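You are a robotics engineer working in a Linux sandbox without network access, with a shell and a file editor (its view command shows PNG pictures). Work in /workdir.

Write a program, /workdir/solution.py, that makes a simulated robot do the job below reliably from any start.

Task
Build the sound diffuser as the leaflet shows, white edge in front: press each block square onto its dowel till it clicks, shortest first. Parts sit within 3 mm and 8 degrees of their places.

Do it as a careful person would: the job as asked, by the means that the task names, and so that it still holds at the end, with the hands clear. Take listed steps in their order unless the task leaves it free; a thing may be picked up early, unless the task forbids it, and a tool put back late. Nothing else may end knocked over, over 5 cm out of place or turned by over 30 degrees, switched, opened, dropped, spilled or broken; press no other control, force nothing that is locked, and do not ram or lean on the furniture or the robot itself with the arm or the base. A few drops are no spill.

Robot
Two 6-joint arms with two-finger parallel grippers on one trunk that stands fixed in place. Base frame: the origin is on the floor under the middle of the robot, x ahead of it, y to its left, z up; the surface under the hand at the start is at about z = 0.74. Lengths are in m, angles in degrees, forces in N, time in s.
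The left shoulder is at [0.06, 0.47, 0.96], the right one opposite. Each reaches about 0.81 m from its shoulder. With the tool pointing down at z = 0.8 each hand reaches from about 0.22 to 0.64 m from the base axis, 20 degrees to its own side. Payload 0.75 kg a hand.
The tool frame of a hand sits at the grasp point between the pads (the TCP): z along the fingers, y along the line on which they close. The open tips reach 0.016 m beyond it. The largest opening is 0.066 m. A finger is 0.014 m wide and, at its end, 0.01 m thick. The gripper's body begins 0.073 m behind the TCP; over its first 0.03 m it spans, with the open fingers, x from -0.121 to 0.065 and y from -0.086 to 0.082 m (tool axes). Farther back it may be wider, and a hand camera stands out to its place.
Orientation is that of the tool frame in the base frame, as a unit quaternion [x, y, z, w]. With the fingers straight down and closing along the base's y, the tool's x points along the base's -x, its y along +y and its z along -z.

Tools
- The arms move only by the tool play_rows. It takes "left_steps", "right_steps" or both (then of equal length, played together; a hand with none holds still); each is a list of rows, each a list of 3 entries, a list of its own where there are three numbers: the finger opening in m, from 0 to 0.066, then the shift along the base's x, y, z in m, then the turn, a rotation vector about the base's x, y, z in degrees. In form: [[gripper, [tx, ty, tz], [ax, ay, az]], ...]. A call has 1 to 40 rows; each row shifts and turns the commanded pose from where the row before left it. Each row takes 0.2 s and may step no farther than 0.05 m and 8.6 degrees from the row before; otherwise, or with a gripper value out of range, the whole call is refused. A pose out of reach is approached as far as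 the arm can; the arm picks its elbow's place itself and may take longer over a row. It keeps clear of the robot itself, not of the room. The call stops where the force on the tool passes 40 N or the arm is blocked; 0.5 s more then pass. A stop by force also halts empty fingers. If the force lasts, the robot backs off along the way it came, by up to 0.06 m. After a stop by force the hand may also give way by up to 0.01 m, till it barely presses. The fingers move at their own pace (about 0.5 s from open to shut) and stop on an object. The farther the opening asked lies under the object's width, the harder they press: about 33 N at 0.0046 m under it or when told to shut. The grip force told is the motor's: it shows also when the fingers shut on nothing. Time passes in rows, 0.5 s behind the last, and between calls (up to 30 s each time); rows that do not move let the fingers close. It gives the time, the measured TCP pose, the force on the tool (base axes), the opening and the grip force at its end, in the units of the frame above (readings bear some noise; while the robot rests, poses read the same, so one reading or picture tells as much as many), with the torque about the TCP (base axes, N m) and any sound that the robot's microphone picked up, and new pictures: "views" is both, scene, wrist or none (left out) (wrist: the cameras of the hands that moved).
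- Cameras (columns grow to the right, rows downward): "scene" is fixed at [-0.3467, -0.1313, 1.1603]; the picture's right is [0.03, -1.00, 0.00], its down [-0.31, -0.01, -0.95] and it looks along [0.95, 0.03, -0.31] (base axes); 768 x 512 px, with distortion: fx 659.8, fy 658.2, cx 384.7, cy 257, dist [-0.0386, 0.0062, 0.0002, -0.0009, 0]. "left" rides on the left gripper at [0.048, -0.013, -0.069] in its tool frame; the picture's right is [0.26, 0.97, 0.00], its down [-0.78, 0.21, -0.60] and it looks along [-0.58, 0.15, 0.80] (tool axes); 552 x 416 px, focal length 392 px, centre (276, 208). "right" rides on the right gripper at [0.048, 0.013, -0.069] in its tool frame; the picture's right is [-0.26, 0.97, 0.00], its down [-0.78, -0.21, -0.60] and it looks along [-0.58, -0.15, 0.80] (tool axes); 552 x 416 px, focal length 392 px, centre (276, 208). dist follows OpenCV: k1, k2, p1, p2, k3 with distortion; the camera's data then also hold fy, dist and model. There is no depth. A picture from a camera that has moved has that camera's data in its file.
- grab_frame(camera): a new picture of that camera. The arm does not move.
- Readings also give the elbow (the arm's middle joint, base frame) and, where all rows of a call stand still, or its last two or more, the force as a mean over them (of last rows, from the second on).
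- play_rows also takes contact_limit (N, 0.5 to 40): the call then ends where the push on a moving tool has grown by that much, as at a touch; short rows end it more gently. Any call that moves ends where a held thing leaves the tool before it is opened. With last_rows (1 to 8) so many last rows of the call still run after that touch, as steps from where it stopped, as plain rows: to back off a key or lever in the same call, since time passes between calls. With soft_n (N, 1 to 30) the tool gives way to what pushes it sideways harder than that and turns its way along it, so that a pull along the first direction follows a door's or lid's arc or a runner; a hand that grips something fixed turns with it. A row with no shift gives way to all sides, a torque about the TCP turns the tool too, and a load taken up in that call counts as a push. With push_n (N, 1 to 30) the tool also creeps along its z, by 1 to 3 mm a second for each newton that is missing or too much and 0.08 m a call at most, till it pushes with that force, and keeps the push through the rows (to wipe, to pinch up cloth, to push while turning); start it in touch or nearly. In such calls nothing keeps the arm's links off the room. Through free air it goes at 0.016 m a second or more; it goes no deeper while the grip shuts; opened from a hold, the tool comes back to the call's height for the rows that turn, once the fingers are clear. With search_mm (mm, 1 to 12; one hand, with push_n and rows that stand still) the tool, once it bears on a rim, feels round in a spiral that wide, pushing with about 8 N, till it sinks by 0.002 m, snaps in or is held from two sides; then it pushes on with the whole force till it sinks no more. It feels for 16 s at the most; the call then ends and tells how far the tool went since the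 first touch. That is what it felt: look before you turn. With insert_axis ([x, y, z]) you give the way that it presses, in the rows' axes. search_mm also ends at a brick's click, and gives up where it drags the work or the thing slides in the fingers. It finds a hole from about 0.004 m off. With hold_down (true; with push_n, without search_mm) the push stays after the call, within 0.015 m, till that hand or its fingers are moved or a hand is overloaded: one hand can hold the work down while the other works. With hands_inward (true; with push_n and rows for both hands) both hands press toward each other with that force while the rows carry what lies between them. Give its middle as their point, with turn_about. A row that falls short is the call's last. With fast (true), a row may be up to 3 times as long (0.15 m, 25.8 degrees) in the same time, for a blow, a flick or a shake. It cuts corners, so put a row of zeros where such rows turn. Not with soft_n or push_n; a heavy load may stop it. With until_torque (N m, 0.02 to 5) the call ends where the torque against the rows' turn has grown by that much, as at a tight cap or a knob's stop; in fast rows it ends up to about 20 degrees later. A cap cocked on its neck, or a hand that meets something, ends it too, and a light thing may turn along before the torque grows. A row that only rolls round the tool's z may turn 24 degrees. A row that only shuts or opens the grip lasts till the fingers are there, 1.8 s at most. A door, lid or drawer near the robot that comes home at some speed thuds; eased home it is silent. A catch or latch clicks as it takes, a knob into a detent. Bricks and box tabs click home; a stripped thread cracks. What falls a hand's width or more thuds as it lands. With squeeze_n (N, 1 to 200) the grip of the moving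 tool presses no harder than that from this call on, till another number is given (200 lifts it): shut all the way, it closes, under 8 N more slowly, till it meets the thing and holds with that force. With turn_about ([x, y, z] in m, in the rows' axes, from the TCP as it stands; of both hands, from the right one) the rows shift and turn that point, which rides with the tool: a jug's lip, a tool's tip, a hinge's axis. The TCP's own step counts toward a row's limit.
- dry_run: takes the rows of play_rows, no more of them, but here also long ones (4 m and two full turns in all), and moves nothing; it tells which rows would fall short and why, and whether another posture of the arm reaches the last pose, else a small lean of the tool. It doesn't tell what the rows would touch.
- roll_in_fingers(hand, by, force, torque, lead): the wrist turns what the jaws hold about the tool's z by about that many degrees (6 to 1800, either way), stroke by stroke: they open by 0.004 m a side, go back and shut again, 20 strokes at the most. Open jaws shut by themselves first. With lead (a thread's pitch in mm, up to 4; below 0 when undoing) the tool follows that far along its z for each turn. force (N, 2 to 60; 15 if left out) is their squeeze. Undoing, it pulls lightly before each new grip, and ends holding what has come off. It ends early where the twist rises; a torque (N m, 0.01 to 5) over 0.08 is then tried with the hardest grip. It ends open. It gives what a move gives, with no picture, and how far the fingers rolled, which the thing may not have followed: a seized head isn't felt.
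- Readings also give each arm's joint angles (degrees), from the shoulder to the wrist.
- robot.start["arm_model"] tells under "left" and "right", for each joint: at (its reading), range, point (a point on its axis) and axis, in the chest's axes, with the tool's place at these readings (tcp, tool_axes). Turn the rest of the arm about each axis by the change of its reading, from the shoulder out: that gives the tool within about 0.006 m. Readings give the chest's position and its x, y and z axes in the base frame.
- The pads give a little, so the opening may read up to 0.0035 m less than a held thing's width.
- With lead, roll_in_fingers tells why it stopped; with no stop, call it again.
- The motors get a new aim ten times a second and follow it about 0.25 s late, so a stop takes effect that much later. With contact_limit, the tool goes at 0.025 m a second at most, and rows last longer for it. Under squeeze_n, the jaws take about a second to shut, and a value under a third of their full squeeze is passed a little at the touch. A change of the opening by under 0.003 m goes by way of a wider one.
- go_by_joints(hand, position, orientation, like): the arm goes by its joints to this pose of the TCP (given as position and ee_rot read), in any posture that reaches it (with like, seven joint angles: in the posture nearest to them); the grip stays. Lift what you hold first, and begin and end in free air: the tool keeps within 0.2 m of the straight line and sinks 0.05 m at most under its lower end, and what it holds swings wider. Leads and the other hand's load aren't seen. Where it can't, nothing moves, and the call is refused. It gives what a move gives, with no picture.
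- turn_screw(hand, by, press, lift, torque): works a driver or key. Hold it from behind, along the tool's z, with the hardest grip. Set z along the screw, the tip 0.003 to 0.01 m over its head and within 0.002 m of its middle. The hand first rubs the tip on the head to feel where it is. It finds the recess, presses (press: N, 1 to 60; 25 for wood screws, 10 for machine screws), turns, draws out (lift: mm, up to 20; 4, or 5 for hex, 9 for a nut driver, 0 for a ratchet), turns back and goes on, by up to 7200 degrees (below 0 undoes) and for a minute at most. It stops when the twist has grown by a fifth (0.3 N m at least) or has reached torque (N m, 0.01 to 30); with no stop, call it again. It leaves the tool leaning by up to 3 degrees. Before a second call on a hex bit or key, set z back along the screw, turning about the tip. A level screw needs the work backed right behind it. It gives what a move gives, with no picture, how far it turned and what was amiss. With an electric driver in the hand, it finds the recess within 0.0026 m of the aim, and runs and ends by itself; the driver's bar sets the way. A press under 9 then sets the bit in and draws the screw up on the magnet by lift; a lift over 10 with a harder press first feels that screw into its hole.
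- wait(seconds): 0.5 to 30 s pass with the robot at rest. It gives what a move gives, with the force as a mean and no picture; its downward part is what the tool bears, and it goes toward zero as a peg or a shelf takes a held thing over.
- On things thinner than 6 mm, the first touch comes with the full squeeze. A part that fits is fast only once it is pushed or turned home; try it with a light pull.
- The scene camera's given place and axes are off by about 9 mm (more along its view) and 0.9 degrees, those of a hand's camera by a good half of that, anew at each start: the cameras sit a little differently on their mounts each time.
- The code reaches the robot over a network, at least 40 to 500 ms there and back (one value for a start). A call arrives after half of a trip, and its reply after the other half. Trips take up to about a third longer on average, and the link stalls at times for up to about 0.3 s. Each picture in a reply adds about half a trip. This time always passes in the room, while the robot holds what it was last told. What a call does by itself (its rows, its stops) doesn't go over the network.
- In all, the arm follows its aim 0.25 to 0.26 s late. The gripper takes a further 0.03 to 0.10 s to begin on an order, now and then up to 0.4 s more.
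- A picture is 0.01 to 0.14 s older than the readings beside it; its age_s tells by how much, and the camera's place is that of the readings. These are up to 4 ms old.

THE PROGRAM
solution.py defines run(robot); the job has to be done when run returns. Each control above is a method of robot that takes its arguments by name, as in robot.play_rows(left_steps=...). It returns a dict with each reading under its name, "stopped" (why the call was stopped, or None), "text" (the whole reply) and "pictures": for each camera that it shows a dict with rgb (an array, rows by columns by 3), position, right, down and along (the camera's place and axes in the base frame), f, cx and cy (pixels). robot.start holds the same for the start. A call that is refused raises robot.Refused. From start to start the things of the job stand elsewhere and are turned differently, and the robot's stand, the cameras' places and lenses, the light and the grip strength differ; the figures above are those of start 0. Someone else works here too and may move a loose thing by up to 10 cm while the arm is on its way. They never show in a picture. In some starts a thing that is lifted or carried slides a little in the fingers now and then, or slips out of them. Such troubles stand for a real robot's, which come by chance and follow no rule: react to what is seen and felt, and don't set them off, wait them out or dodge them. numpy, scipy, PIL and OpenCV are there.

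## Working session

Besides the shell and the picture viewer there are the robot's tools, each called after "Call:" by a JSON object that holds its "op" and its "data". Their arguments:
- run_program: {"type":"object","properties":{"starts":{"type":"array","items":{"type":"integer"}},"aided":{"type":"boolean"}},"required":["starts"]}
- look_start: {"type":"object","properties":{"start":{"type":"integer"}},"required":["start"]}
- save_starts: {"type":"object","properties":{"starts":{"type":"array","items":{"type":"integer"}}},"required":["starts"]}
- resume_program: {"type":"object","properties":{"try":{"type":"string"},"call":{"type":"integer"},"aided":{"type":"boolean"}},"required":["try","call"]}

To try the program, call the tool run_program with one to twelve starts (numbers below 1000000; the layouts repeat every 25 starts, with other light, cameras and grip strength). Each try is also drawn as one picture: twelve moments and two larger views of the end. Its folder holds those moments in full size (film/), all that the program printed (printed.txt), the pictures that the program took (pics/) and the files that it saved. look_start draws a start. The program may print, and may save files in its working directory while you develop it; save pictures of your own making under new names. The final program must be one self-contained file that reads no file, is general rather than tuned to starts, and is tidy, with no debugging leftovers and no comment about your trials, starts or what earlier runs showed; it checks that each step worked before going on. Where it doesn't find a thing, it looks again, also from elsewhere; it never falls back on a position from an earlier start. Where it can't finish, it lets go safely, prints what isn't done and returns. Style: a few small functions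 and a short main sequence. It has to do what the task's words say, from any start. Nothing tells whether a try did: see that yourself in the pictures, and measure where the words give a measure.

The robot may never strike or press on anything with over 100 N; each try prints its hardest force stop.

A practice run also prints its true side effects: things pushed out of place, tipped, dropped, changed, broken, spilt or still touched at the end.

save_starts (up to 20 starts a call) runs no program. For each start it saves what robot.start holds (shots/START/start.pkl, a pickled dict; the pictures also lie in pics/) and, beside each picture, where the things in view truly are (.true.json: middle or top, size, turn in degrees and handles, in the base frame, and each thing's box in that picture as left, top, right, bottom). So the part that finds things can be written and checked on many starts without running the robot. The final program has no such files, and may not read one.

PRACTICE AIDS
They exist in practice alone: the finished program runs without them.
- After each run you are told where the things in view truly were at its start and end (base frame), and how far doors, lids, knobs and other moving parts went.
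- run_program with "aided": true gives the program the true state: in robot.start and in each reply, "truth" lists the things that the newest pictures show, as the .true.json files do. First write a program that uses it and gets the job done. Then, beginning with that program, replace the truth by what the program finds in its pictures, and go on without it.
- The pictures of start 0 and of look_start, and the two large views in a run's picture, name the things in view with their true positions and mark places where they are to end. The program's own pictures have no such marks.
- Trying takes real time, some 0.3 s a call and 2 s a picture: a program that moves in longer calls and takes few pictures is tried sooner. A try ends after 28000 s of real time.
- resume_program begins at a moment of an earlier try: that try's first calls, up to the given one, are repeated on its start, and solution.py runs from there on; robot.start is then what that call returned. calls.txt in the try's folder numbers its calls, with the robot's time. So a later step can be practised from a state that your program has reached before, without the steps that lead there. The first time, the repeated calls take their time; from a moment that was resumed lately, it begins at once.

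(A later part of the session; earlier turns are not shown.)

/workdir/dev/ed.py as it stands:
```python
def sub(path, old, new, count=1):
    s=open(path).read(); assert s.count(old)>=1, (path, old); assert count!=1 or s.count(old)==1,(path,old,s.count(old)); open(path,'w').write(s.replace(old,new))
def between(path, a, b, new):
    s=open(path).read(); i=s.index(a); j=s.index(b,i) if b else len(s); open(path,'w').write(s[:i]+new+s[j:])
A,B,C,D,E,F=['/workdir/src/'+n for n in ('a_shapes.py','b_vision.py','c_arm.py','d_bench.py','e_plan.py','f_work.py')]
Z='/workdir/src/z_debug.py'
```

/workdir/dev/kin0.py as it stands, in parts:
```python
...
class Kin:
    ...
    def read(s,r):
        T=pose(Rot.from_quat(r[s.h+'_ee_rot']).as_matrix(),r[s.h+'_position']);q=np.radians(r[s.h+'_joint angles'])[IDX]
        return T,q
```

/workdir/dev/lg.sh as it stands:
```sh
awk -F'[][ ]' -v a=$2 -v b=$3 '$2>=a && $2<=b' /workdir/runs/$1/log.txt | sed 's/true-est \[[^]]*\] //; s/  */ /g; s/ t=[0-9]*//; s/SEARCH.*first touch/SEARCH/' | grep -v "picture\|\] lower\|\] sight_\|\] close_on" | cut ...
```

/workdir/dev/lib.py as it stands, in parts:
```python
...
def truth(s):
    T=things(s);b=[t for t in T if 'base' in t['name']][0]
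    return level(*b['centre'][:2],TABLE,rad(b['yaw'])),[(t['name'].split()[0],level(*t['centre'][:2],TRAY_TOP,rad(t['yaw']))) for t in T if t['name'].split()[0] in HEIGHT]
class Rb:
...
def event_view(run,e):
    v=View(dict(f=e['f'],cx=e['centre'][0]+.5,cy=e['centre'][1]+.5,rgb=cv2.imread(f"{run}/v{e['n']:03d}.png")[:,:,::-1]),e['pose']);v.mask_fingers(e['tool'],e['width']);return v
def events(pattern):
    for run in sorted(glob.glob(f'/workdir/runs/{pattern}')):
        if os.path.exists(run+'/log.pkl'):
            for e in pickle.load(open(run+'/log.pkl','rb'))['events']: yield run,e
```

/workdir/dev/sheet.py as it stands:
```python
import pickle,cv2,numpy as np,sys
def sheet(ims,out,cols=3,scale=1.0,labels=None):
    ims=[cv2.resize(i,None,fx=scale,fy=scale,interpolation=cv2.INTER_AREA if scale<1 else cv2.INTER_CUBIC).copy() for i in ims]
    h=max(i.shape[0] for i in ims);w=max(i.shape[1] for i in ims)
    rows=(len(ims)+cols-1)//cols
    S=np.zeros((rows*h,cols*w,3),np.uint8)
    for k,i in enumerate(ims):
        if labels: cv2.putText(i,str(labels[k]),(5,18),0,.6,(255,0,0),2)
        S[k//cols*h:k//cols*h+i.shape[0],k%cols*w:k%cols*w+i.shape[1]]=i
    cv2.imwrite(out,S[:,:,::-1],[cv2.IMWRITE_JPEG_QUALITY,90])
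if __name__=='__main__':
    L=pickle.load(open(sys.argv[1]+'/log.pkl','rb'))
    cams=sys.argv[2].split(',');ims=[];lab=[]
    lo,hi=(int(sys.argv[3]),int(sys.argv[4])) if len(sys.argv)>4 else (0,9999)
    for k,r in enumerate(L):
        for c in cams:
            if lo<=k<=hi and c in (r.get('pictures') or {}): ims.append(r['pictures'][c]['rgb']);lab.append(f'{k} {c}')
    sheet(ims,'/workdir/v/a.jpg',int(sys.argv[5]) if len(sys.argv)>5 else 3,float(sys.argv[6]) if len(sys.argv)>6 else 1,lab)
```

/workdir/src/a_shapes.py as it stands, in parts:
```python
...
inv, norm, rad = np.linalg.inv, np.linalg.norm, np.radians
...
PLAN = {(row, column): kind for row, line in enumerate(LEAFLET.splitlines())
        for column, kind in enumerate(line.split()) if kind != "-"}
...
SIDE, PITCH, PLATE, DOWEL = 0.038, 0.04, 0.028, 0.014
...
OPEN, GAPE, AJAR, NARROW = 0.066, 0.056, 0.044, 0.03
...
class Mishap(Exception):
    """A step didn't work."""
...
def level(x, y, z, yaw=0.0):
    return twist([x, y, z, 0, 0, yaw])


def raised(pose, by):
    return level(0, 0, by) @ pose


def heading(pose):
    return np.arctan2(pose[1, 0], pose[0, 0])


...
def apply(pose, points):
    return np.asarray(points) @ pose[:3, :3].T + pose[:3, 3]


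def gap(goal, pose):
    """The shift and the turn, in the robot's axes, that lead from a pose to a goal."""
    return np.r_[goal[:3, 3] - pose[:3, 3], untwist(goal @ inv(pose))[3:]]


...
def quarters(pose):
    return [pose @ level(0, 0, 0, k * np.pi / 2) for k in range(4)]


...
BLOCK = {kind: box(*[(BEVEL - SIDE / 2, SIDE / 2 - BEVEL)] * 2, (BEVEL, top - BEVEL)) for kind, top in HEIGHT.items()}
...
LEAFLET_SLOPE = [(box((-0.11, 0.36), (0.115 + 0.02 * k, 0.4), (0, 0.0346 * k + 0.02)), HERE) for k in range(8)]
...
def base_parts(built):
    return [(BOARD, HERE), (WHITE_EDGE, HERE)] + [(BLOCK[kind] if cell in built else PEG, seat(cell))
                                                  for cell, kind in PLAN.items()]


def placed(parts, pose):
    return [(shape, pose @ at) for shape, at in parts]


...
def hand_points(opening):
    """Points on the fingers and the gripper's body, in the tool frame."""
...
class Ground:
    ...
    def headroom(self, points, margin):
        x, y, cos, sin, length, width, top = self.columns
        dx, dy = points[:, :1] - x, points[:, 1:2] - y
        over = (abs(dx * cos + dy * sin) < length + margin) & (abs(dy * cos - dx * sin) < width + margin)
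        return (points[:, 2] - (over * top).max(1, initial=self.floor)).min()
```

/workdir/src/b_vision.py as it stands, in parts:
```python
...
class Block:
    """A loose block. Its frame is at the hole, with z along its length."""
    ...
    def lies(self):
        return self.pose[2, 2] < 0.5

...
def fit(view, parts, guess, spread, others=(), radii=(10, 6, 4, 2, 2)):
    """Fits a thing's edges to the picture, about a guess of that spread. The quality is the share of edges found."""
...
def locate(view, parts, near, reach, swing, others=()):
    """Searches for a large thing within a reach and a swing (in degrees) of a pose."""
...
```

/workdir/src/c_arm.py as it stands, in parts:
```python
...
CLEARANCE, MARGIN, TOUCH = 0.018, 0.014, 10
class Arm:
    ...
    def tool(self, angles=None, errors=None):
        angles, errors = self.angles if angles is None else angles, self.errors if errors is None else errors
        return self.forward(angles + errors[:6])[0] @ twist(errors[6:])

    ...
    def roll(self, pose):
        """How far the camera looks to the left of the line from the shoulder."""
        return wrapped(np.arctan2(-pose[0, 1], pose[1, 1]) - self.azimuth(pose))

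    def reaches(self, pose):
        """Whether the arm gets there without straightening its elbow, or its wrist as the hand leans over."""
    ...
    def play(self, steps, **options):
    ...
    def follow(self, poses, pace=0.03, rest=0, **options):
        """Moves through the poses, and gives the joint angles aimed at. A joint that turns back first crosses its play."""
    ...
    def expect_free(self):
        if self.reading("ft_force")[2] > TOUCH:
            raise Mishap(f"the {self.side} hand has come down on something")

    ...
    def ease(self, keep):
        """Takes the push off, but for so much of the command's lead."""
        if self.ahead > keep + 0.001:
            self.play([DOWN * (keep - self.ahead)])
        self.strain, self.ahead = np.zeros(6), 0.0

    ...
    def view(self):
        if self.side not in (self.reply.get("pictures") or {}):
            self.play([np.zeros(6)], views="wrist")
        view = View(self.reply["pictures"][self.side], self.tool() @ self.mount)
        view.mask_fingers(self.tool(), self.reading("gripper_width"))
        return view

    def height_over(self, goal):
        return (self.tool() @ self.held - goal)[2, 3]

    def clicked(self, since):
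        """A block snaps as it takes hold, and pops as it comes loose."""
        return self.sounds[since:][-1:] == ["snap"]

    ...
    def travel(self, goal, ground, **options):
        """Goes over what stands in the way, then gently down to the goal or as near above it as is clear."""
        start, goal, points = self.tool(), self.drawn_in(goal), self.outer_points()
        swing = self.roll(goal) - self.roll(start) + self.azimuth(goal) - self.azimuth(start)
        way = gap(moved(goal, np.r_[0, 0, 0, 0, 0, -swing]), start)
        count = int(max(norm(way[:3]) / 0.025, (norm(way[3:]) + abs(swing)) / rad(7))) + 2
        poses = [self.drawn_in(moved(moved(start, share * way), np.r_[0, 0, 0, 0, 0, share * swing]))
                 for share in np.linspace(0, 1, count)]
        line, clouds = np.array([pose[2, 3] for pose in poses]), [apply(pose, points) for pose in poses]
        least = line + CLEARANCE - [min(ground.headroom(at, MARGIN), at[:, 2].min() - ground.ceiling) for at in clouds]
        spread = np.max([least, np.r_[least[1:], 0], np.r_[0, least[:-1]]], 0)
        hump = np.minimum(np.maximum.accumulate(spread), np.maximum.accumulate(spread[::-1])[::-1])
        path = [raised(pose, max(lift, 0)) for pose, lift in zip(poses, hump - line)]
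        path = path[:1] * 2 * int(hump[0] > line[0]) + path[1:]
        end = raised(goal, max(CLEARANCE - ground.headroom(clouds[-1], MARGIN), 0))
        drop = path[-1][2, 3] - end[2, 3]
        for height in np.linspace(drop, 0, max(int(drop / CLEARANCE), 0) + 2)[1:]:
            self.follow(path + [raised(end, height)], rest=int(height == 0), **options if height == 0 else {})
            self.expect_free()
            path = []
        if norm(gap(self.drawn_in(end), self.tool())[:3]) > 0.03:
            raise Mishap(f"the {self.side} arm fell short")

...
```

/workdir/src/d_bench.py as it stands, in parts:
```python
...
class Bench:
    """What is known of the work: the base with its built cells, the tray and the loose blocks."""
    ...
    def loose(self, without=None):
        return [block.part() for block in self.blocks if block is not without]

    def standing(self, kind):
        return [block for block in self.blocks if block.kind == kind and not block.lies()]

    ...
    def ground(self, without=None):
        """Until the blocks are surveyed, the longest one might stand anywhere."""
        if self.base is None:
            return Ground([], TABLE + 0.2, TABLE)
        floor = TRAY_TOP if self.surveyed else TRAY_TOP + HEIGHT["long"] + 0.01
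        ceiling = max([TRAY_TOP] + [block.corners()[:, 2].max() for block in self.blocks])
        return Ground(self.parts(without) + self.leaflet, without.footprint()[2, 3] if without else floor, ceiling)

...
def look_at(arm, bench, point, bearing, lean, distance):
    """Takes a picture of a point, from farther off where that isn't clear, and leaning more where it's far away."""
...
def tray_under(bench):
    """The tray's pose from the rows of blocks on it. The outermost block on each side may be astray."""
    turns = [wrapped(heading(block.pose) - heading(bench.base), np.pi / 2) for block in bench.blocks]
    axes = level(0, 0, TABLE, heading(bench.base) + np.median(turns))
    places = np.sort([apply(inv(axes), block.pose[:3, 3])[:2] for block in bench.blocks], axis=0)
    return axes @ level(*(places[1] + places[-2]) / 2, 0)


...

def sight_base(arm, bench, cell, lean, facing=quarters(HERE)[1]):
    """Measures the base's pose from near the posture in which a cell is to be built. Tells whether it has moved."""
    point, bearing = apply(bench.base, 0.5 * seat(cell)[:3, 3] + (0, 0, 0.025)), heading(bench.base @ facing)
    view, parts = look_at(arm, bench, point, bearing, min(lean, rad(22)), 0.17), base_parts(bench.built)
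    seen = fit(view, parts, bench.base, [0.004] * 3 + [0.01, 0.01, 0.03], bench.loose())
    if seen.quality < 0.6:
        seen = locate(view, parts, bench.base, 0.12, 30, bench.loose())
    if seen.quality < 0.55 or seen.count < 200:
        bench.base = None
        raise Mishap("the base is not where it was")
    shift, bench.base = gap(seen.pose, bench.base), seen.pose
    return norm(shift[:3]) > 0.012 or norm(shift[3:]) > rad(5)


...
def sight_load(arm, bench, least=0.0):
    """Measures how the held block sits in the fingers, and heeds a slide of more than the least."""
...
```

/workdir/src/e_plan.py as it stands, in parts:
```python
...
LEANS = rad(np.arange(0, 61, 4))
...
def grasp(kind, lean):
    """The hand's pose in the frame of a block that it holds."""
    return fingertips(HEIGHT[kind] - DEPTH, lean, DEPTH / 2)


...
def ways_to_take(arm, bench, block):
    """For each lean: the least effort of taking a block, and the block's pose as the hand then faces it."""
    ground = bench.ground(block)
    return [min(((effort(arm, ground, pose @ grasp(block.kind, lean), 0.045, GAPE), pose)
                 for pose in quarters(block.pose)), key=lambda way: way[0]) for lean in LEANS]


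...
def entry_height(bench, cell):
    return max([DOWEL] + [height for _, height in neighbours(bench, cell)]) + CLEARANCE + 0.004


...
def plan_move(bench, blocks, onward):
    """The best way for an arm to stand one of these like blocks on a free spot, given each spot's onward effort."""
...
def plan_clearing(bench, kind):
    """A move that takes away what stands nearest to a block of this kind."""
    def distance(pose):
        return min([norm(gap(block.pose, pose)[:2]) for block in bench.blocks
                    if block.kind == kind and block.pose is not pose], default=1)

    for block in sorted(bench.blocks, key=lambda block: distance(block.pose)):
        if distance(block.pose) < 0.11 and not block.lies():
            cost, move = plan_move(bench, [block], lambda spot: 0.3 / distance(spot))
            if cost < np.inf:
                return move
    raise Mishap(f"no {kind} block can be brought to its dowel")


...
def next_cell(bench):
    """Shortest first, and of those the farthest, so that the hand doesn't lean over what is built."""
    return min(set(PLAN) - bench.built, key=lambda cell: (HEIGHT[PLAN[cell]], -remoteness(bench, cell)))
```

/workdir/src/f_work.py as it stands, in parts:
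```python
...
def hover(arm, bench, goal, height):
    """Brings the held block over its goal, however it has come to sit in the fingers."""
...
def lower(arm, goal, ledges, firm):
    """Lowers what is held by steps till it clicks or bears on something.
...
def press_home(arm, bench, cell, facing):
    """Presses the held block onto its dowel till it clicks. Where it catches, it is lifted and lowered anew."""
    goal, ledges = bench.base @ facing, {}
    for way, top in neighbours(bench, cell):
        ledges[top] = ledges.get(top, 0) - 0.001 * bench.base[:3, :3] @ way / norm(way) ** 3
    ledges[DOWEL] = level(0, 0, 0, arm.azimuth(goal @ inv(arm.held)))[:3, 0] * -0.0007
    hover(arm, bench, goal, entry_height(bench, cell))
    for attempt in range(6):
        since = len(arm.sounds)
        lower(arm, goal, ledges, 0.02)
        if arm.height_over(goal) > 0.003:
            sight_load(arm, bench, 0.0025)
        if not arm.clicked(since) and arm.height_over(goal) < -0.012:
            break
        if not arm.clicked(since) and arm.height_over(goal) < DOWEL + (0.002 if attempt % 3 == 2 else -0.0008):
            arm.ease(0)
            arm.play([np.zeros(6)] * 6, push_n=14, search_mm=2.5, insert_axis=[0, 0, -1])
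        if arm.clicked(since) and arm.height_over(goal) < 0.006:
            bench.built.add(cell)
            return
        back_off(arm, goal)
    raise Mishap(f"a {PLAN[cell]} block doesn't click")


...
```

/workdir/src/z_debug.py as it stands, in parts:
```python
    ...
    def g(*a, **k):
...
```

View /workdir/v/a.jpg

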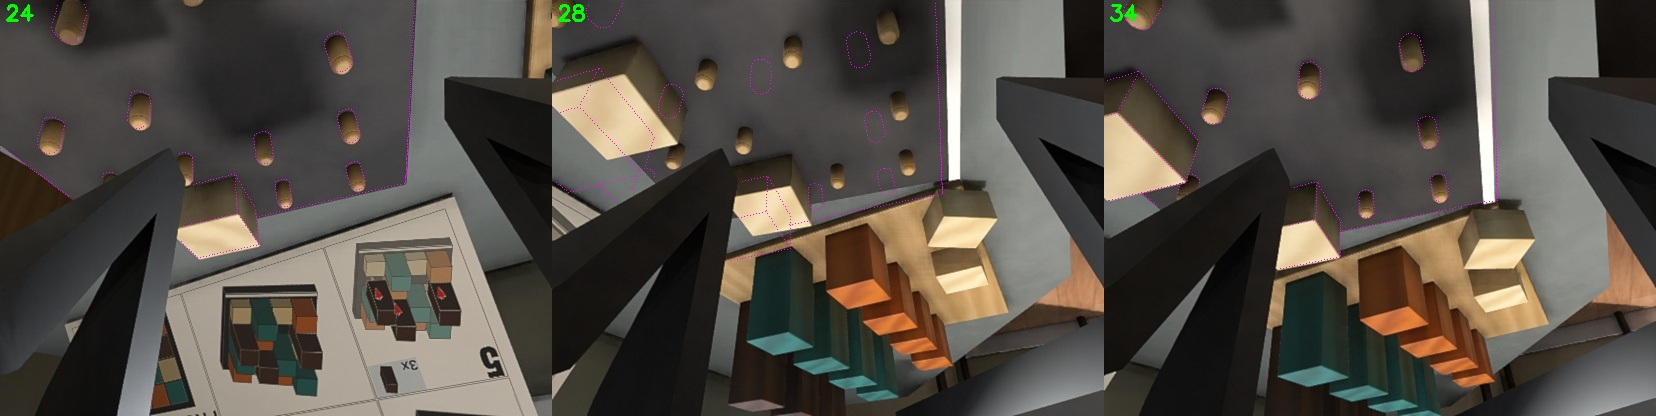

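```bash
cd /workdir && cat > /tmp/t.py <<'E'
import sys;sys.path.insert(0,'/workdir/dev')
from lib import *
L=pickle.load(open('/workdir/runs/021_start48/log.pkl','rb'))
for i in list(range(96,103))+list(range(106,110)):
    c=L['calls'][i];print(i+1,c['t'],c['rows'],c['tool'][:3,3]*1000,np.degrees(c['angles']),np.degrees(c['lag']),c['force'],c['torque'],c['o'])
for i in (98,99,107,108):
    print(i+1);print(np.c_[L['calls'][i]['steps'][:,:3]*1000,np.degrees(L['calls'][i]['steps'][:,3:])][-8:])
for e in L['events']:
    if e['n'] in (28,34):
        v=event_view('/workdir/runs/021_start48',e);P=base_parts(e['built'])
        for rr in [(10,6,4,2,2),(30,20,10,6,4,2,2)]:
            s=fit(v,P,e['base'],[0.01]*3+[.05]*3,radii=rr);print(e['n'],s.quality,gap(s.pose,e['base'])[:3]*1000,np.degrees(gap(s.pose,e['base'])[3:]))
E
python /tmp/t.py; sed -n 98,102p runs/021_start48/calls.txt | cut -c1-200; ls runs/021_start48/pics | head -5; ls runs/021_start48/pics | wc -l
```

```text
97 237.2 3 [553.71 -26.26 792.87] [43.57 58.18 51.05 -6.45 41.33 12.81] [-0.22  0.8  -0.36 -0.03 -0.03  0.1 ] [-5.3, -4.9, 2.6] [0.03, -0.08, 0.02] {}
98 239.0 4 [553.38 -26.81 820.04] [43.57 55.95 49.9  -6.01 45.18 12.63] [-0.22 -0.8  -0.36  0.03  0.03 -0.1 ] [0.5, 0.8, -4.1] [0.05, -0.01, -0.08] {}
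99 244.2 21 [ 545.06 -143.46  871.28] [ 27.91  64.38  20.81  19.55  97.02 -94.58] [-0.22  0.8  -0.36 -0.03 -0.03 -0.1 ] [6.0, 3.6, -0.4] [0.02, 0.1, -0.06] {}
100 245.8 3 [ 547.71 -149.84  859.2 ] [ 27.95  57.13  36.9   17.17  85.46 -97.82] [ 0.22 -0.8   0.36 -0.03 -0.03 -0.1 ] [12.4, 7.6, -0.9] [0.03, 0.09, -0.06] {'views': 'wrist'}
101 248.9 3 [ 545.91 -150.64  857.44] [ 27.97  56.95  37.58  17.17  85.38 -97.89] [ 0.22 -0.8   0.36 -0.03 -0.03 -0.1 ] [4.4, 1.9, -1.1] [0.03, -0.01, -0.07] {}
102 251.0 6 [ 541.1  -153.95  907.41] [ 27.95  53.77  34.17  17.03  91.66 -96.23] [ 0.22 -0.8  -0.36 -0.03  0.03  0.1 ] [-0.7, -0.4, -2.3] [0.01, -0.03, 0.04] {}
103 252.1 1 [ 541.02 -153.05  910.38] [ 27.99  53.7   33.76  17.17  91.94 -96.18] [ 0.22 -0.8  -0.36 -0.03  0.03  0.1 ] [-2.7, -2.6, -2.8] [-0.02, -0.1, 0.04] {'views': 'wrist'}
107 277.2 7 [333.94  -1.82 983.2 ] [59.74 41.82 40.63  1.22 95.81  0.85] [-0.22 -0.8   0.36  0.03 -0.03 -0.1 ] [5.7, 10.9, 3.0] [-0.04, -0.05, -0.07] {'views': 'wrist'}
108 284.4 14 [ 541.33 -152.53  869.5 ] [ 27.52  58.19  33.21  18.66  90.86 -96.63] [-0.22  0.8  -0.36  0.03 -0.03 -0.1 ] [-11.0, -6.5, -0.4] [-0.08, 0.04, -0.05] {}
109 285.9 3 [ 546.   -147.53  852.01] [ 28.16  57.7   37.2   17.41  84.91 -98.21] [ 0.22 -0.8   0.36 -0.03 -0.03 -0.1 ] [12.9, 7.3, -1.0] [0.02, 0.1, -0.02] {'views': 'wrist'}
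110 292.3 25 [349.26   1.61 931.53] [58.99 49.4  36.57 -0.08 96.04 43.99] [ 0.22  0.8  -0.36  0.03  0.03  0.1 ] [-6.1, -11.6, -2.5] [0.03, -0.11, 0.08] {'views': 'wrist'}
99
[[ -0.43  -8.02  -0.16  -0.82  -0.16   6.01]
 [ -0.45  -8.03  -0.19  -0.82  -0.24   6.02]
 [ -0.37  -8.21  -0.28  -0.87  -0.35   6.03]
 [ -1.84  -8.83  -0.21  -0.8   -0.41   6.01]
 [ -0.8   -8.27  16.2   -0.1   -1.94   5.99]
 [ -2.07  -8.95  -0.41  -0.9   -0.65   5.98]
 [  0.57   0.27 -16.5   -0.37   0.68  -0.03]
 [  0.57   0.27 -16.5   -0.37   0.68  -0.03]]
100
[[ -2.22   3.92  12.73   0.41  -0.78   0.44]
 [  2.61  -5.38 -18.73  -0.65  -3.46  -0.68]
 [  0.     0.     0.     0.     0.     0.  ]]
108
[[ 17.93 -12.49 -10.72   1.39  -0.26   5.39]
 [ 20.31 -10.42  -6.76   1.82  -0.7    5.41]
 [ 18.05 -12.55 -10.82   1.28  -0.08   5.43]
 [ 17.82 -12.64 -10.62   1.22   0.11   5.47]
 [ 17.95 -12.4    0.04   1.23   0.2    5.52]
 [ 17.87 -12.38  -0.01   1.19   0.33   5.56]
 [ 12.75 -15.08  -0.1    1.13   0.44   5.56]
 [  2.85   1.45 -16.56   0.01  -0.06  -0.06]]
109
[[ -2.39   3.54  12.42   0.35  -0.81   0.44]
 [  6.18   3.65 -16.37  -0.14  -2.87   0.06]
 [  0.     0.     0.     0.     0.     0.  ]]
28 0.09465159 [ 0.17  3.16 -2.45] [ 2.37 -0.35 -2.44]
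28 0.34404445 [-7.98 -4.45  3.48] [ 4.57 -6.26  0.22]
34 0.8892474 [ 0.29  1.84 -1.01] [ 0.78 -0.   -0.1 ]
34 0.8926962 [ 0.28  1.86 -1.03] [ 0.79  0.01 -0.1 ]
98 239.0 s play_rows
99 244.2 s play_rows
100 245.8 s play_rows
101 248.9 s play_rows
102 251.0 s play_rows
000_left.json
000_left.png
000_right.json
000_right.png
000_scene.json
240
```

```bash
cd /workdir && sh dev/lg.sh 021_start43 490 503 150; grep -A1 "missing" runs/021_start43/log.txt | tail -2 | cut -c1-330; sh dev/lg.sh 021_start47 476 490 150;  grep -A1 "missing" runs/021_start47/log.txt | tail -2| cut -c1-330; cat > /tmp/t.py <<'E'
import sys;sys.path.insert(0,'/workdir/dev')
from lib import *
for run in sorted(glob.glob('/workdir/runs/0[12]*')):
    if not os.path.exists(run+'/log.pkl'): continue
    try: L=pickle.load(open(run+'/log.pkl','rb'))['calls']
    except Exception: continue
    for i,c in enumerate(L):
        if c.get('text') and 'left the tool' in c['text']:
            print(run[-12:],i+1,L[i-1]['load'],c['stack'][-2:],'from',L[i-1]['tool'][:3,3]*1000,'moved',(c['tool'][:3,3]-L[i-1]['tool'][:3,3])*1000,c['text'].split('stopped in')[1][:8],c['rows'],L[i-1]['stack'][-1:],c['heard'])
E
python /tmp/t.py
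```

```text
[491] -> (431.2 7.4 750.1 y44.9 t0.0)
[496] press_home (2, 0) long
[497] HEARD None STOPPED stopped in row 8 (right hand): the held thing left the tool; the commanded pose is now the measured one
[497] MISHAP the block is not in the fingers
[497] let_go 
[499] survey 
[503] -> missing {} tray (431.3 9.3 740.0 y-45.1 t0.0)
[503] free_a_block 
[503] find_hole 
[503 t=843]   -> missing {} tray (431.3 9.3 740.0 y-45.1 t0.0)
        long(466 -28 749)TILT90
[476] -> (460.4 53.5 749.4 y46.4 t0.0)
[482] press_home (3, 2) tall
[483] HEARD None STOPPED stopped in row 9 (right hand): the held thing left the tool; the commanded pose is now the measured one
[483] MISHAP the block is not in the fingers
[483] let_go 
[485] survey 
[487] -> missing {} tray (478.6 127.1 740.0 y-42.8 t0.0)
[489] -> fit q 0.85 n 1577 (595.5 -133.4 739.8 y-48.7 t0.2)
[489] -> (595.5 -133.4 739.8 y-48.7 t0.2)
[489] pick right tall (457.3 35.0 749.0 y46.4 t0.0) lean 20 roll -6
[487 t=841]   -> missing {} tray (478.6 127.1 740.0 y-42.8 t0.0)
        long(385 123 749) long(473 274 749) long(524 227 749) tall(457 35 749)
/015_start13 244 None ['relay', 'put_down'] from [437.57 202.19 823.8 ] moved [ 2.82 -7.48 92.67]  row 9 ( 24 ['pick'] None
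/015_start13 257 None ['relay', 'put_down'] from [422.08 204.81 824.01] moved [ 12.33 -15.26  91.59]  row 9 ( 16 ['pick'] None
s/018_start2 234 None ['press_home'] from [322.99 123.31 798.32] moved [  3.92  -0.94 123.33]  row 9 ( 22 ['close_on'] None
s/018_start2 295 None ['press_home'] from [470.18 -25.64 799.3 ] moved [ 20.11 -20.97 118.75]  row 10  15 ['close_on'] None
s/018_start8 501 None ['press_home'] from [455.74  -9.82 822.89] moved [ 27.8  -28.3  119.58]  row 10  16 ['close_on'] None
/021_start43 497 None ['press_home'] from [428.54   6.08 848.46] moved [ 23.31 -56.94  39.49]  row 8 ( 16 ['close_on'] None
/021_start47 483 None ['press_home'] from [455.87  49.81 823.75] moved [  5.08  -8.27 122.44]  row 9 ( 19 ['close_on'] None
```

```bash
cd /workdir && (python dev/t_plan.py moved 103 110 123 & python dev/t_plan.py base 108; wait) 2>&1 | cut -c1-260; grep -h "leaflet" -r runs/020_start17/log.txt | head -2; python - <<'E'
import json
for c in ('scene','left','right'):
    d=json.load(open(f'/workdir/shots/0/pics/000_{c}.true.json'));print(c,[t['name'] for t in d['things']][:20],[k for k in d])
E
```

```text
108 0 [base 30,1 9] noD M noD M noD M FAIL the hand can't get to the dowel for a short block 1s
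103 11 36 20 16 16 36 32 20 32 [tall 11,12] 44 l16>7,-3 28 l16>7,-3 24 l16>-7,-7 M M M FAIL no tall block can be brought to its dowel 8s
110 11 16 16 16 16 20 16 16 16 [tall 11,11] 20 24 28 l16>-7,-7 M M M FAIL no tall block can be brought to its dowel 6s
123 3 [short 15,-11] D40 36 28 24 r28>-7,-10 M M M FAIL no short block can be brought to its dowel 2s
scene ['diffuser base', 'low block', 'short block', 'tall block', 'short block', 'long block', 'low block', 'long block', 'short block', 'tall block', 'long block', 'tall block', 'tall block', 'low block', 'short block', 'low block'] ['time_s', 'things']
left ['diffuser base', 'low block', 'short block', 'tall block', 'short block', 'long block', 'low block', 'long block', 'short block', 'tall block', 'long block', 'tall block', 'tall block', 'low block', 'short block', 'low block'] ['time_s', 'things']
right ['diffuser base', 'low block', 'short block', 'tall block', 'short block', 'long block', 'low block', 'long block', 'short block', 'tall block', 'long block', 'tall block', 'tall block', 'low block', 'short block', 'low block'] ['time_s', 'things']
```

View /workdir/runs/021_start43/film.png

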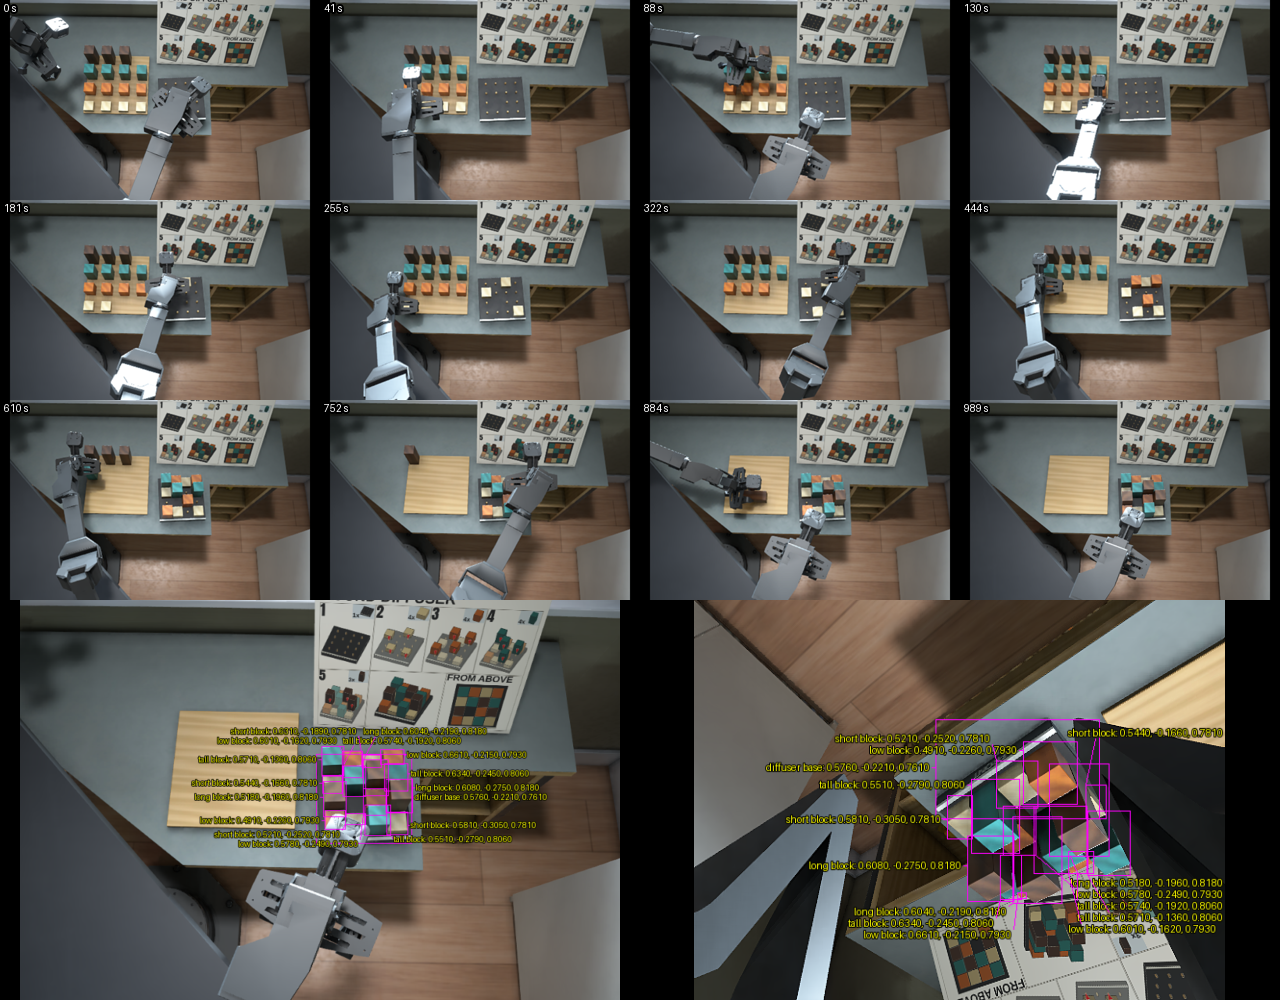

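```bash
cd /workdir && cat dev/moves.py; for r in 015 016 017 018 020; do python dev/moves.py $r 2>&1 | cut -c1-170 | head -14; done
```

```text
from lib import *
# things that changed place between calls while not held
for run in sorted(glob.glob(f'runs/{sys.argv[1]}*')):
    L=pickle.load(open(run+'/log.pkl','rb'));known=[];base=None
    for i,c in enumerate(L['calls'],1):
        T=c['truth'] or [];T=T['things'] if isinstance(T,dict) else T
        for t in T:
            p=np.array(t['centre'])
            if 'base' in t['name']:
                if base is not None and norm(p-base)>.0029: print(run,i,'base moved',(p-base)*1000,'/'.join(c['stack']))
                if base is None or norm(p-base)>.0029: base=p
            if t['name'].split()[0] not in HEIGHT: continue
            if norm(p-c['tool'][:3,3])<.06 and c['load']: continue
            if base is not None and norm(p[:2]-base[:2])<.1 and t['tilt']<3: continue
            if not any(k==t['name'] and norm(p-q)<.004 for k,q in known):
                known.append((t['name'],p))
                if i>12 and 'put_down' not in c['stack']: print(run,i,t['name'],p*1000,'yaw',t['yaw'],'tilt',t['tilt'],'/'.join(c['stack']),c['side'])
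runs/015_start10 203 base moved [-3. -2.  0.] press_home
runs/015_start10 246 low block [ 580. -174.  794.] yaw -47.0 tilt 3 press_home/lower right
runs/015_start10 302 tall block [ -69. -930.  102.] yaw 109.0 tilt 18 press_home/release right
runs/015_start10 303 tall block [   23. -1057.    19.] yaw -69.0 tilt 90 press_home/release right
runs/015_start13 234 base moved [1. 2. 2.] press_home
runs/016_start14 183 low block [277. 184. 774.] yaw -40.0 tilt 0 relay/pick left
runs/016_start2 27 base moved [-3. -3.  0.] press_home
runs/016_start2 397 base moved [-3. -2.  0.] press_home
runs/016_start2 399 base moved [-7.  1.  0.] press_home
runs/016_start24 161 tall block [379. 159. 786.] yaw -46.0 tilt 0 relay/calibrate left
runs/016_start24 165 tall block [383. 168. 787.] yaw -54.0 tilt 1 relay/pick left
runs/016_start24 167 tall block [386. 164. 786.] yaw -55.0 tilt 0 relay/pick/close_on left
runs/017_start16 48 base moved [-23. -21.   0.] draw_base
runs/017_start17 118 low block [481. -89. 777.] yaw -45.0 tilt 9 pick/close_on right
runs/017_start21 21 base moved [56. 52.  0.] draw_base
runs/017_start24 16 tall block [389. 219. 786.] yaw -50.0 tilt 0 calibrate left
runs/018_start17 262 low block [ 520. -117.  769.] yaw -51.0 tilt 16 let_go right
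runs/018_start2 234 low block [321. 115. 774.] yaw -51.0 tilt 0 press_home right
runs/018_start2 295 low block [466. -24. 774.] yaw -42.0 tilt 0 press_home right
runs/018_start2 311 low block [465.   7. 774.] yaw -40.0 tilt 0 pick/sight_block right
runs/018_start2 349 low block [471.   8. 774.] yaw -39.0 tilt 0 let_go right
runs/018_start2 370 low block [475.  14. 774.] yaw -39.0 tilt 0 pick/close_on right
runs/018_start2 371 low block [479.  13. 774.] yaw -39.0 tilt 0 let_go right
runs/018_start21 31 base moved [-27. -26.   0.] draw_base
runs/018_start21 128 base moved [3. 2. 0.] press_home
runs/018_start21 366 low block [485.  43. 774.] yaw -137.0 tilt 0 pick/close_on right
runs/018_start8 29 base moved [-25. -24.   0.] draw_base
runs/018_start8 501 tall block [424. -68. 759.] yaw 42.0 tilt 90 press_home right
runs/020_start12 321 low block [433. 123. 774.] yaw -145.0 tilt 0 pick/sight_block right
runs/020_start5 28 base moved [-19. -22.   0.] draw_base
```

```bash
cd /workdir && sh dev/lg.sh 017_start21 14 30 160; python - <<'E'
import pickle,numpy as np
np.set_printoptions(precision=1,suppress=True)
L=pickle.load(open('/workdir/runs/017_start21/log.pkl','rb'))['calls']
for i in range(16,26):
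    c=L[i];T=c['truth'] or [];T=T['things'] if isinstance(T,dict) else T
    print(i+1,c['t'],c['stack'],c['tool'][:3,3]*1000,[(t['centre'],t['yaw']) for t in T if 'base' in t['name']])
E
```

```text
[14] -> fit q 0.55 n 1422 (475.4 180.6 739.6 y-45.7 t0.4)
[15] -> fit q 0.61 n 1377 (479.7 178.3 740.1 y-45.7 t0.3)
[16] -> fit q 0.56 n 1522 (474.8 180.9 739.8 y-45.8 t0.2)
[16] -> (474.8 181.0 739.7 y-45.5 t0.0) errors [-0.5 0.3 -0.6 3.4 -0.8 -3.4]
[16] draw_base 
[19] -> fit q 0.81 n 692 (601.5 -62.7 739.5 y-51.7 t0.0)
[19] -> (601.5 -62.7 739.5 y-51.7 t0.0) yaw 1.7 tilt 0
[21] HEARD None STOPPED stopped in row 4 (right hand): the force on the tool changed by as much as was asked; the commanded pose now lies on the row's line, as 
[21] MISHAP stopped in row 4 (right hand): the force on the tool changed by as much as was asked; the commanded pose now lies on the row's line, as far along as
[21] let_go 
[23] survey 
17 79.1 ['draw_base', 'sight_base'] [ 324.9  344.7 1069.9] [([0.593, -0.046, 0.761], -50.0)]
18 83.6 ['draw_base', 'sight_base'] [ 539.5 -115.7  857.1] [([0.593, -0.046, 0.761], -50.0)]
19 85.2 ['draw_base', 'sight_base'] [ 546.4 -112.5  850.9] [([0.593, -0.046, 0.761], -50.0)]
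20 88.1 ['draw_base'] [ 538.  -136.8  873.9] [([0.593, -0.046, 0.761], -50.0)]
21 91.7 ['draw_base'] [ 537.1 -135.2  820.8] [([0.649, 0.006, 0.761], -37.0)]
22 93.2 ['let_go'] [ 538.  -135.   820.2] [([0.649, 0.006, 0.761], -37.0)]
23 95.1 ['let_go'] [ 533.9 -137.3  864.8] [([0.649, 0.006, 0.761], -37.0)]
24 98.8 ['survey'] [385.8 -10.4 955.7] [([0.649, 0.006, 0.761], -37.0)]
25 106.5 ['survey'] [305.7  33.7 946.2] [([0.649, 0.006, 0.761], -37.0)]
26 112.7 ['survey'] [367.7  -1.3 953.5] [([0.649, 0.006, 0.761], -37.0)]
```

View /workdir/runs/017_start21/film.png

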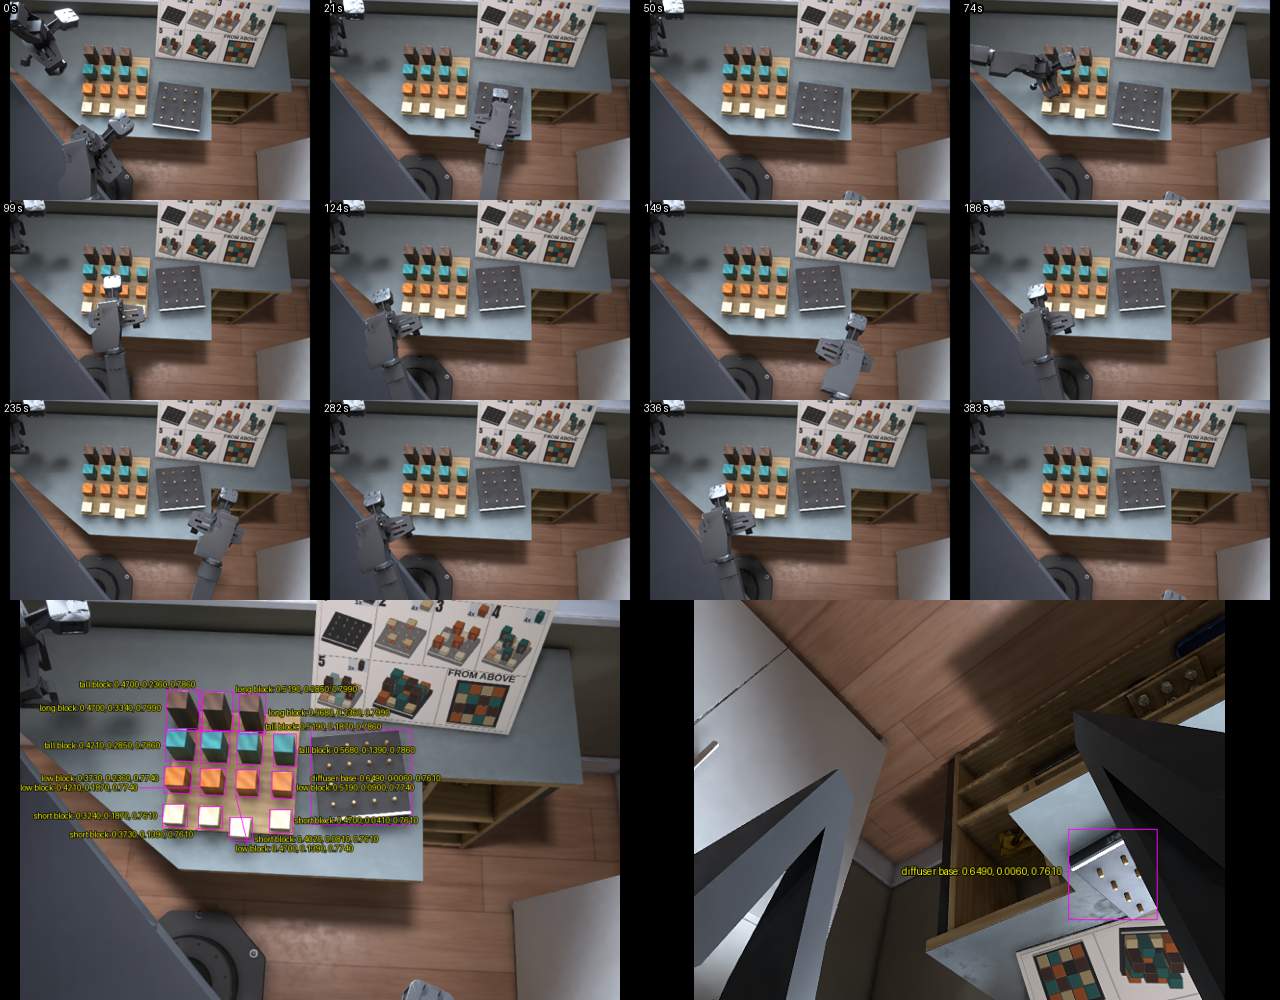

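```bash
cd /workdir && cat > dev/t_hover.py <<'E'
from lib import *
rng=np.random.default_rng(0);R=[]
for run,e in events(sys.argv[1]):
    if 'press_home' in e['stack'] and e['load']:
        v=event_view(run,e);P=base_parts(e['built']);oth=[(BLOCK[e['load']],e['tool']@e['held'])]+[(BLOCK[k],p) for k,p in e['blocks']]
        sp=[0.004]*3+[.01,.01,.03]
        s=fit(v,P,e['base'],sp,oth);w=[]
        for _ in range(4):
            a=rng.uniform(0,7);r=rng.uniform(.05,.1);n=level(r*np.cos(a),r*np.sin(a),0)@e['base']@level(0,0,0,rng.uniform(-.3,.3));w.append(fit(v,P,n,sp,oth).quality)
        R.append((len(e['built']),s.quality,s.count,*gap(s.pose,e['base'])[:3]*1000,max(w)))
R=np.array(R);print(len(R))
for k in range(15):
    r=R[R[:,0]==k];print(k,len(r),'q',r[:,1].min().round(2),np.median(r[:,1]).round(2),'n',r[:,2].min(),'shift',abs(r[:,3:6]).max(0),'wrong q',r[:,6].max().round(2))
E
python dev/t_hover.py '02[01]*'
```

```text
214
0 12 q 0.85 0.96 n 192.0 shift [1.34 1.01 1.37] wrong q 0.46
1 11 q 0.77 0.87 n 185.0 shift [0.93 0.48 0.59] wrong q 0.27
2 10 q 0.76 0.83 n 129.0 shift [0.45 0.96 0.92] wrong q 0.3
3 11 q 0.8 0.87 n 131.0 shift [1.06 0.63 0.93] wrong q 0.19
4 15 q 0.0 0.92 n 0.0 shift [0.91 1.46 1.14] wrong q 0.34
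5 15 q 0.0 0.91 n 0.0 shift [2.49 1.6  1.56] wrong q 0.65
6 12 q 0.83 0.9 n 309.0 shift [1.04 1.11 0.82] wrong q 0.36
7 11 q 0.75 0.85 n 287.0 shift [1.42 0.95 0.67] wrong q 0.3
8 22 q 0.0 0.91 n 0.0 shift [2.17 2.73 3.13] wrong q 0.42
9 16 q 0.0 0.93 n 0.0 shift [2.77 2.61 1.51] wrong q 0.42
10 21 q 0.77 0.89 n 51.0 shift [1.12 1.98 1.44] wrong q 0.42
11 13 q 0.0 0.93 n 0.0 shift [1.21 1.33 0.5 ] wrong q 0.36
12 17 q 0.0 0.0 n 0.0 shift [1.62 0.91 0.79] wrong q 0.53
13 15 q 0.0 0.86 n 0.0 shift [2.5  4.04 4.31] wrong q 0.61
14 13 q 0.69 0.86 n 52.0 shift [1.42 1.14 1.74] wrong q 0.4
```

```bash
cd /workdir && cp -r src src_v3 && cat > /tmp/e.py <<'E'
import sys;sys.path.insert(0,'/workdir/dev')
from ed import *
sub(C,'''        for height in np.linspace(drop, 0, max(int(drop / CLEARANCE), 0) + 2)[1:]:
            self.follow(path + [raised(end, height)], rest=int(height == 0), **options if height == 0 else {})
            self.expect_free()
            path = []
''','''        for height in np.linspace(drop, 0, max(int(drop / CLEARANCE), 0) + 2)[1:-1]:
            self.follow(path + [raised(end, height)])
            self.expect_free()
            path = []
        self.follow(path + [end], rest=3 if options else 1, **options)
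        self.expect_free()
''')
sub(D,'''    view, parts = look_at(arm, bench, point, bearing, min(lean, rad(22)), 0.17), base_parts(bench.built)
    seen = fit(view, parts, bench.base, [0.004] * 3 + [0.01, 0.01, 0.03], bench.loose())
    if seen.quality < 0.6:
        seen = locate(view, parts, bench.base, 0.12, 30, bench.loose())
''','''    view = look_at(arm, bench, point, bearing, min(lean, rad(22)), 0.17)
    seen = fit_base(view, bench, bench.loose())
    if seen.quality < 0.6:
        seen = locate(view, base_parts(bench.built), bench.base, 0.12, 30, bench.loose())
''')
sub(D,'''def sight_base(''','''def fit_base(view, bench, others):
    return fit(view, base_parts(bench.built), bench.base, [0.004] * 3 + [0.01, 0.01, 0.03], others)


def check_base(arm, bench):
    """Checks that the base, as far as it shows past the held block, is still in its place."""
    seen = fit_base(arm.view(), bench, bench.loose() + [(BLOCK[arm.load], arm.tool() @ arm.held)])
    if seen.count > 100 and seen.quality < 0.5:
        raise Mishap("the base has been moved")


def sight_base(''')
sub(F,'''    hover(arm, bench, goal, entry_height(bench, cell))
    for attempt in range(6):
        since = len(arm.sounds)
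        lower(arm, goal, ledges, 0.02)
        if arm.height_over(goal) > 0.003:
            sight_load(arm, bench, 0.0025)
        if not arm.clicked(since) and arm.height_over(goal) < -0.012:
            break
        if not arm.clicked(since) and arm.height_over(goal) < DOWEL + (0.002 if attempt % 3 == 2 else -0.0008):
            arm.ease(0)
            arm.play([np.zeros(6)] * 6, push_n=14, search_mm=2.5, insert_axis=[0, 0, -1])
''','''    hover(arm, bench, goal, entry_height(bench, cell))
    check_base(arm, bench)
    for attempt in range(6):
        since = len(arm.sounds)
        lower(arm, goal, ledges, 0.02)
        if arm.height_over(goal) > 0.003:
            sight_load(arm, bench, 0.0025)
        if not arm.clicked(since):
            check_base(arm, bench)
            if arm.height_over(goal) < -0.012:
                break
            if arm.height_over(goal) < DOWEL + (0.002 if attempt % 3 == 2 else -0.0008):
                arm.ease(0)
                arm.play([np.zeros(6)] * 6, push_n=14, search_mm=2.5, insert_axis=[0, 0, -1])
''')
sub(E,'''        if distance(block.pose) < 0.11 and not block.lies():
            cost, move = plan_move(bench, [block], lambda spot: 0.3 / distance(spot))
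''','''        near = distance(block.pose)
        if near < 0.18 and not block.lies():
            cost, move = plan_move(bench, [block], lambda spot: 0.3 / max(distance(spot) - near - 0.02, 0))
''')
E
python /tmp/e.py; sed -n '/^def plan_clearing/,/^def plan_righting/p' src/e_plan.py
```

```text
def plan_clearing(bench, kind):
    """A move that takes away what stands nearest to a block of this kind."""
    def distance(pose):
        return min([norm(gap(block.pose, pose)[:2]) for block in bench.blocks
                    if block.kind == kind and block.pose is not pose], default=1)

    for block in sorted(bench.blocks, key=lambda block: distance(block.pose)):
        near = distance(block.pose)
        if near < 0.18 and not block.lies():
            cost, move = plan_move(bench, [block], lambda spot: 0.3 / max(distance(spot) - near - 0.02, 0))
            if cost < np.inf:
                return move
    raise Mishap(f"no {kind} block can be brought to its dowel")


def plan_righting(bench, block):
```

```bash
cd /workdir && cat > /tmp/e.py <<'E'
import sys;sys.path.insert(0,'/workdir/dev')
from ed import *
between(E,'def plan_clearing','def plan_righting','''def plan_clearing(bench, kind):
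    """A move that takes what stands nearest to a block of this kind farther away."""
    def distance(pose):
        return min([norm(gap(block.pose, pose)[:2]) for block in bench.blocks
                    if block.kind == kind and block.pose is not pose], default=1)

    def crowding(spot):
        return 0.3 / distance(spot) if distance(spot) > near + 0.02 else np.inf

    for block in sorted(bench.blocks, key=lambda block: distance(block.pose)):
        near = distance(block.pose)
        if near < 0.18 and not block.lies():
            cost, move = plan_move(bench, [block], crowding)
            if cost < np.inf:
                return move
    raise Mishap(f"no {kind} block can be brought to its dowel")


''')
E
python /tmp/e.py; python dev/t_plan.py moved 103 110 2>&1 | cut -c1-260; cat > /tmp/t.py <<'E'
import sys;sys.path.insert(0,'/workdir/dev')
from lib import *
for s in (3,10):
    b=Bench(Rb(s));B,bl=truth(s);b.base=B;b.blocks=[Block(k,p) for k,p in bl];b.tray=tray_under(b);b.surveyed=True
    b.leaflet=placed(LEAFLET_SLOPE,level(*B[:3,3],heading(b.tray)));print(s,(inv(b.tray)@B)[:2,3])
    for yaw in range(0,90,15):
        k=Block('tall',b.tray@level(.11,.11,.009,rad(yaw)));b.blocks=[k]
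        print(yaw,[[int(np.degrees(l)) for l,(c,_) in zip(LEANS,ways_to_take(a,b,k)) if c<np.inf] for a in b.arms])
E
python /tmp/t.py
```

```text
103 11 36 20 16 16 36 32 20 32 [tall 11,12] 44 l16>7,-3 28 l16>7,-3 24 l16>-7,-7 l16>-0,-7 M M M FAIL no tall block can be brought to its dowel 8s
110 11 16 16 16 16 20 16 16 16 [tall 11,11] 20 24 28 l16>-7,-7 l16>-0,-7 M M M FAIL no tall block can be brought to its dowel 7s
3 [ 0.27 -0.06]
0 [[], [40, 44]]
15 [[], [32, 36, 40]]
30 [[], [28, 32, 36, 40, 44, 48, 52, 56, 59]]
45 [[], [32, 36, 40, 44, 48, 52, 56, 59]]
60 [[], [40, 44, 48, 52, 56, 59]]
75 [[], [48, 52, 56, 59]]
10 [ 0.25 -0.08]
0 [[], [44]]
15 [[], [40, 44, 48]]
30 [[], [44, 48, 52, 56, 59]]
45 [[], []]
60 [[], []]
75 [[], [52, 56, 59]]
```

```bash
cd /workdir && cat > /tmp/t.py <<'E'
import sys;sys.argv=['x','moved','103','110'];sys.path.insert(0,'/workdir/dev')
src=open('/workdir/dev/t_plan.py').read()
src+='''
    for k in b.standing(PLAN[next_cell(b)]):
        print(np.degrees(heading(inv(b.tray)@k.pose)),(inv(b.tray)@k.pose)[:3,3],(inv(b.leaflet[0][1])@k.pose)[:3,3],[[int(np.degrees(l)) for l,(c,_) in zip(LEANS,ways_to_take(a,b,k)) if c<np.inf] for a in b.arms])
        a=b.arms[1];g=b.ground(k)
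        for q in quarters(k.pose):
            print(int(np.degrees(a.roll(q@grasp(k.kind,.5)))),[(int(a.reaches(q@grasp(k.kind,l))),int(1000*g.headroom(apply(q@grasp(k.kind,l),hand_points(GAPE)),.002))) for l in LEANS[::2]])
'''
exec(src)
E
python /tmp/t.py | cut -c1-250
```

```text
103 11 36 20 16 16 36 32 20 32 [tall 11,12] 44 l16>7,-3 28 l16>7,-3 24 l16>-7,-7 l16>-0,-7 M M M FAIL no tall block can be brought to its dowel 9s
161.94539297541388 [0.11 0.12 0.01] [-0.16  0.18  0.01] [[], [48, 52, 56, 59]]
153 [(0, -105), (0, -107), (0, -110), (0, -102), (0, -115), (0, -129), (0, -144), (0, -159)]
-127 [(0, -71), (0, -80), (0, -125), (0, -137), (0, -150), (0, -164), (0, -178), (0, -193)]
-35 [(0, -105), (0, -99), (0, -88), (0, -83), (1, -65), (1, -44), (1, 55), (1, 55)]
67 [(0, -105), (0, -88), (0, -73), (0, -26), (0, 17), (0, 55), (0, 55), (0, 55)]
110 11 16 16 16 16 20 16 16 16 [tall 11,11] 20 24 28 l16>-7,-7 l16>-0,-7 M M M FAIL no tall block can be brought to its dowel 8s
-136.2512598888698 [0.11 0.11 0.01] [-0.14  0.19  0.01] [[], []]
-145 [(0, -71), (0, -114), (0, -125), (0, -137), (0, -150), (0, -164), (0, -178), (0, -193)]
-57 [(0, -119), (0, -125), (0, -123), (0, -122), (0, -120), (0, -119), (0, -118), (0, -117)]
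45 [(0, -105), (0, -92), (0, -73), (0, -61), (0, -17), (0, -15), (0, -14), (1, -13)]
135 [(0, -126), (0, -127), (0, -127), (0, -127), (0, -122), (0, -123), (0, -124), (0, -126)]
```

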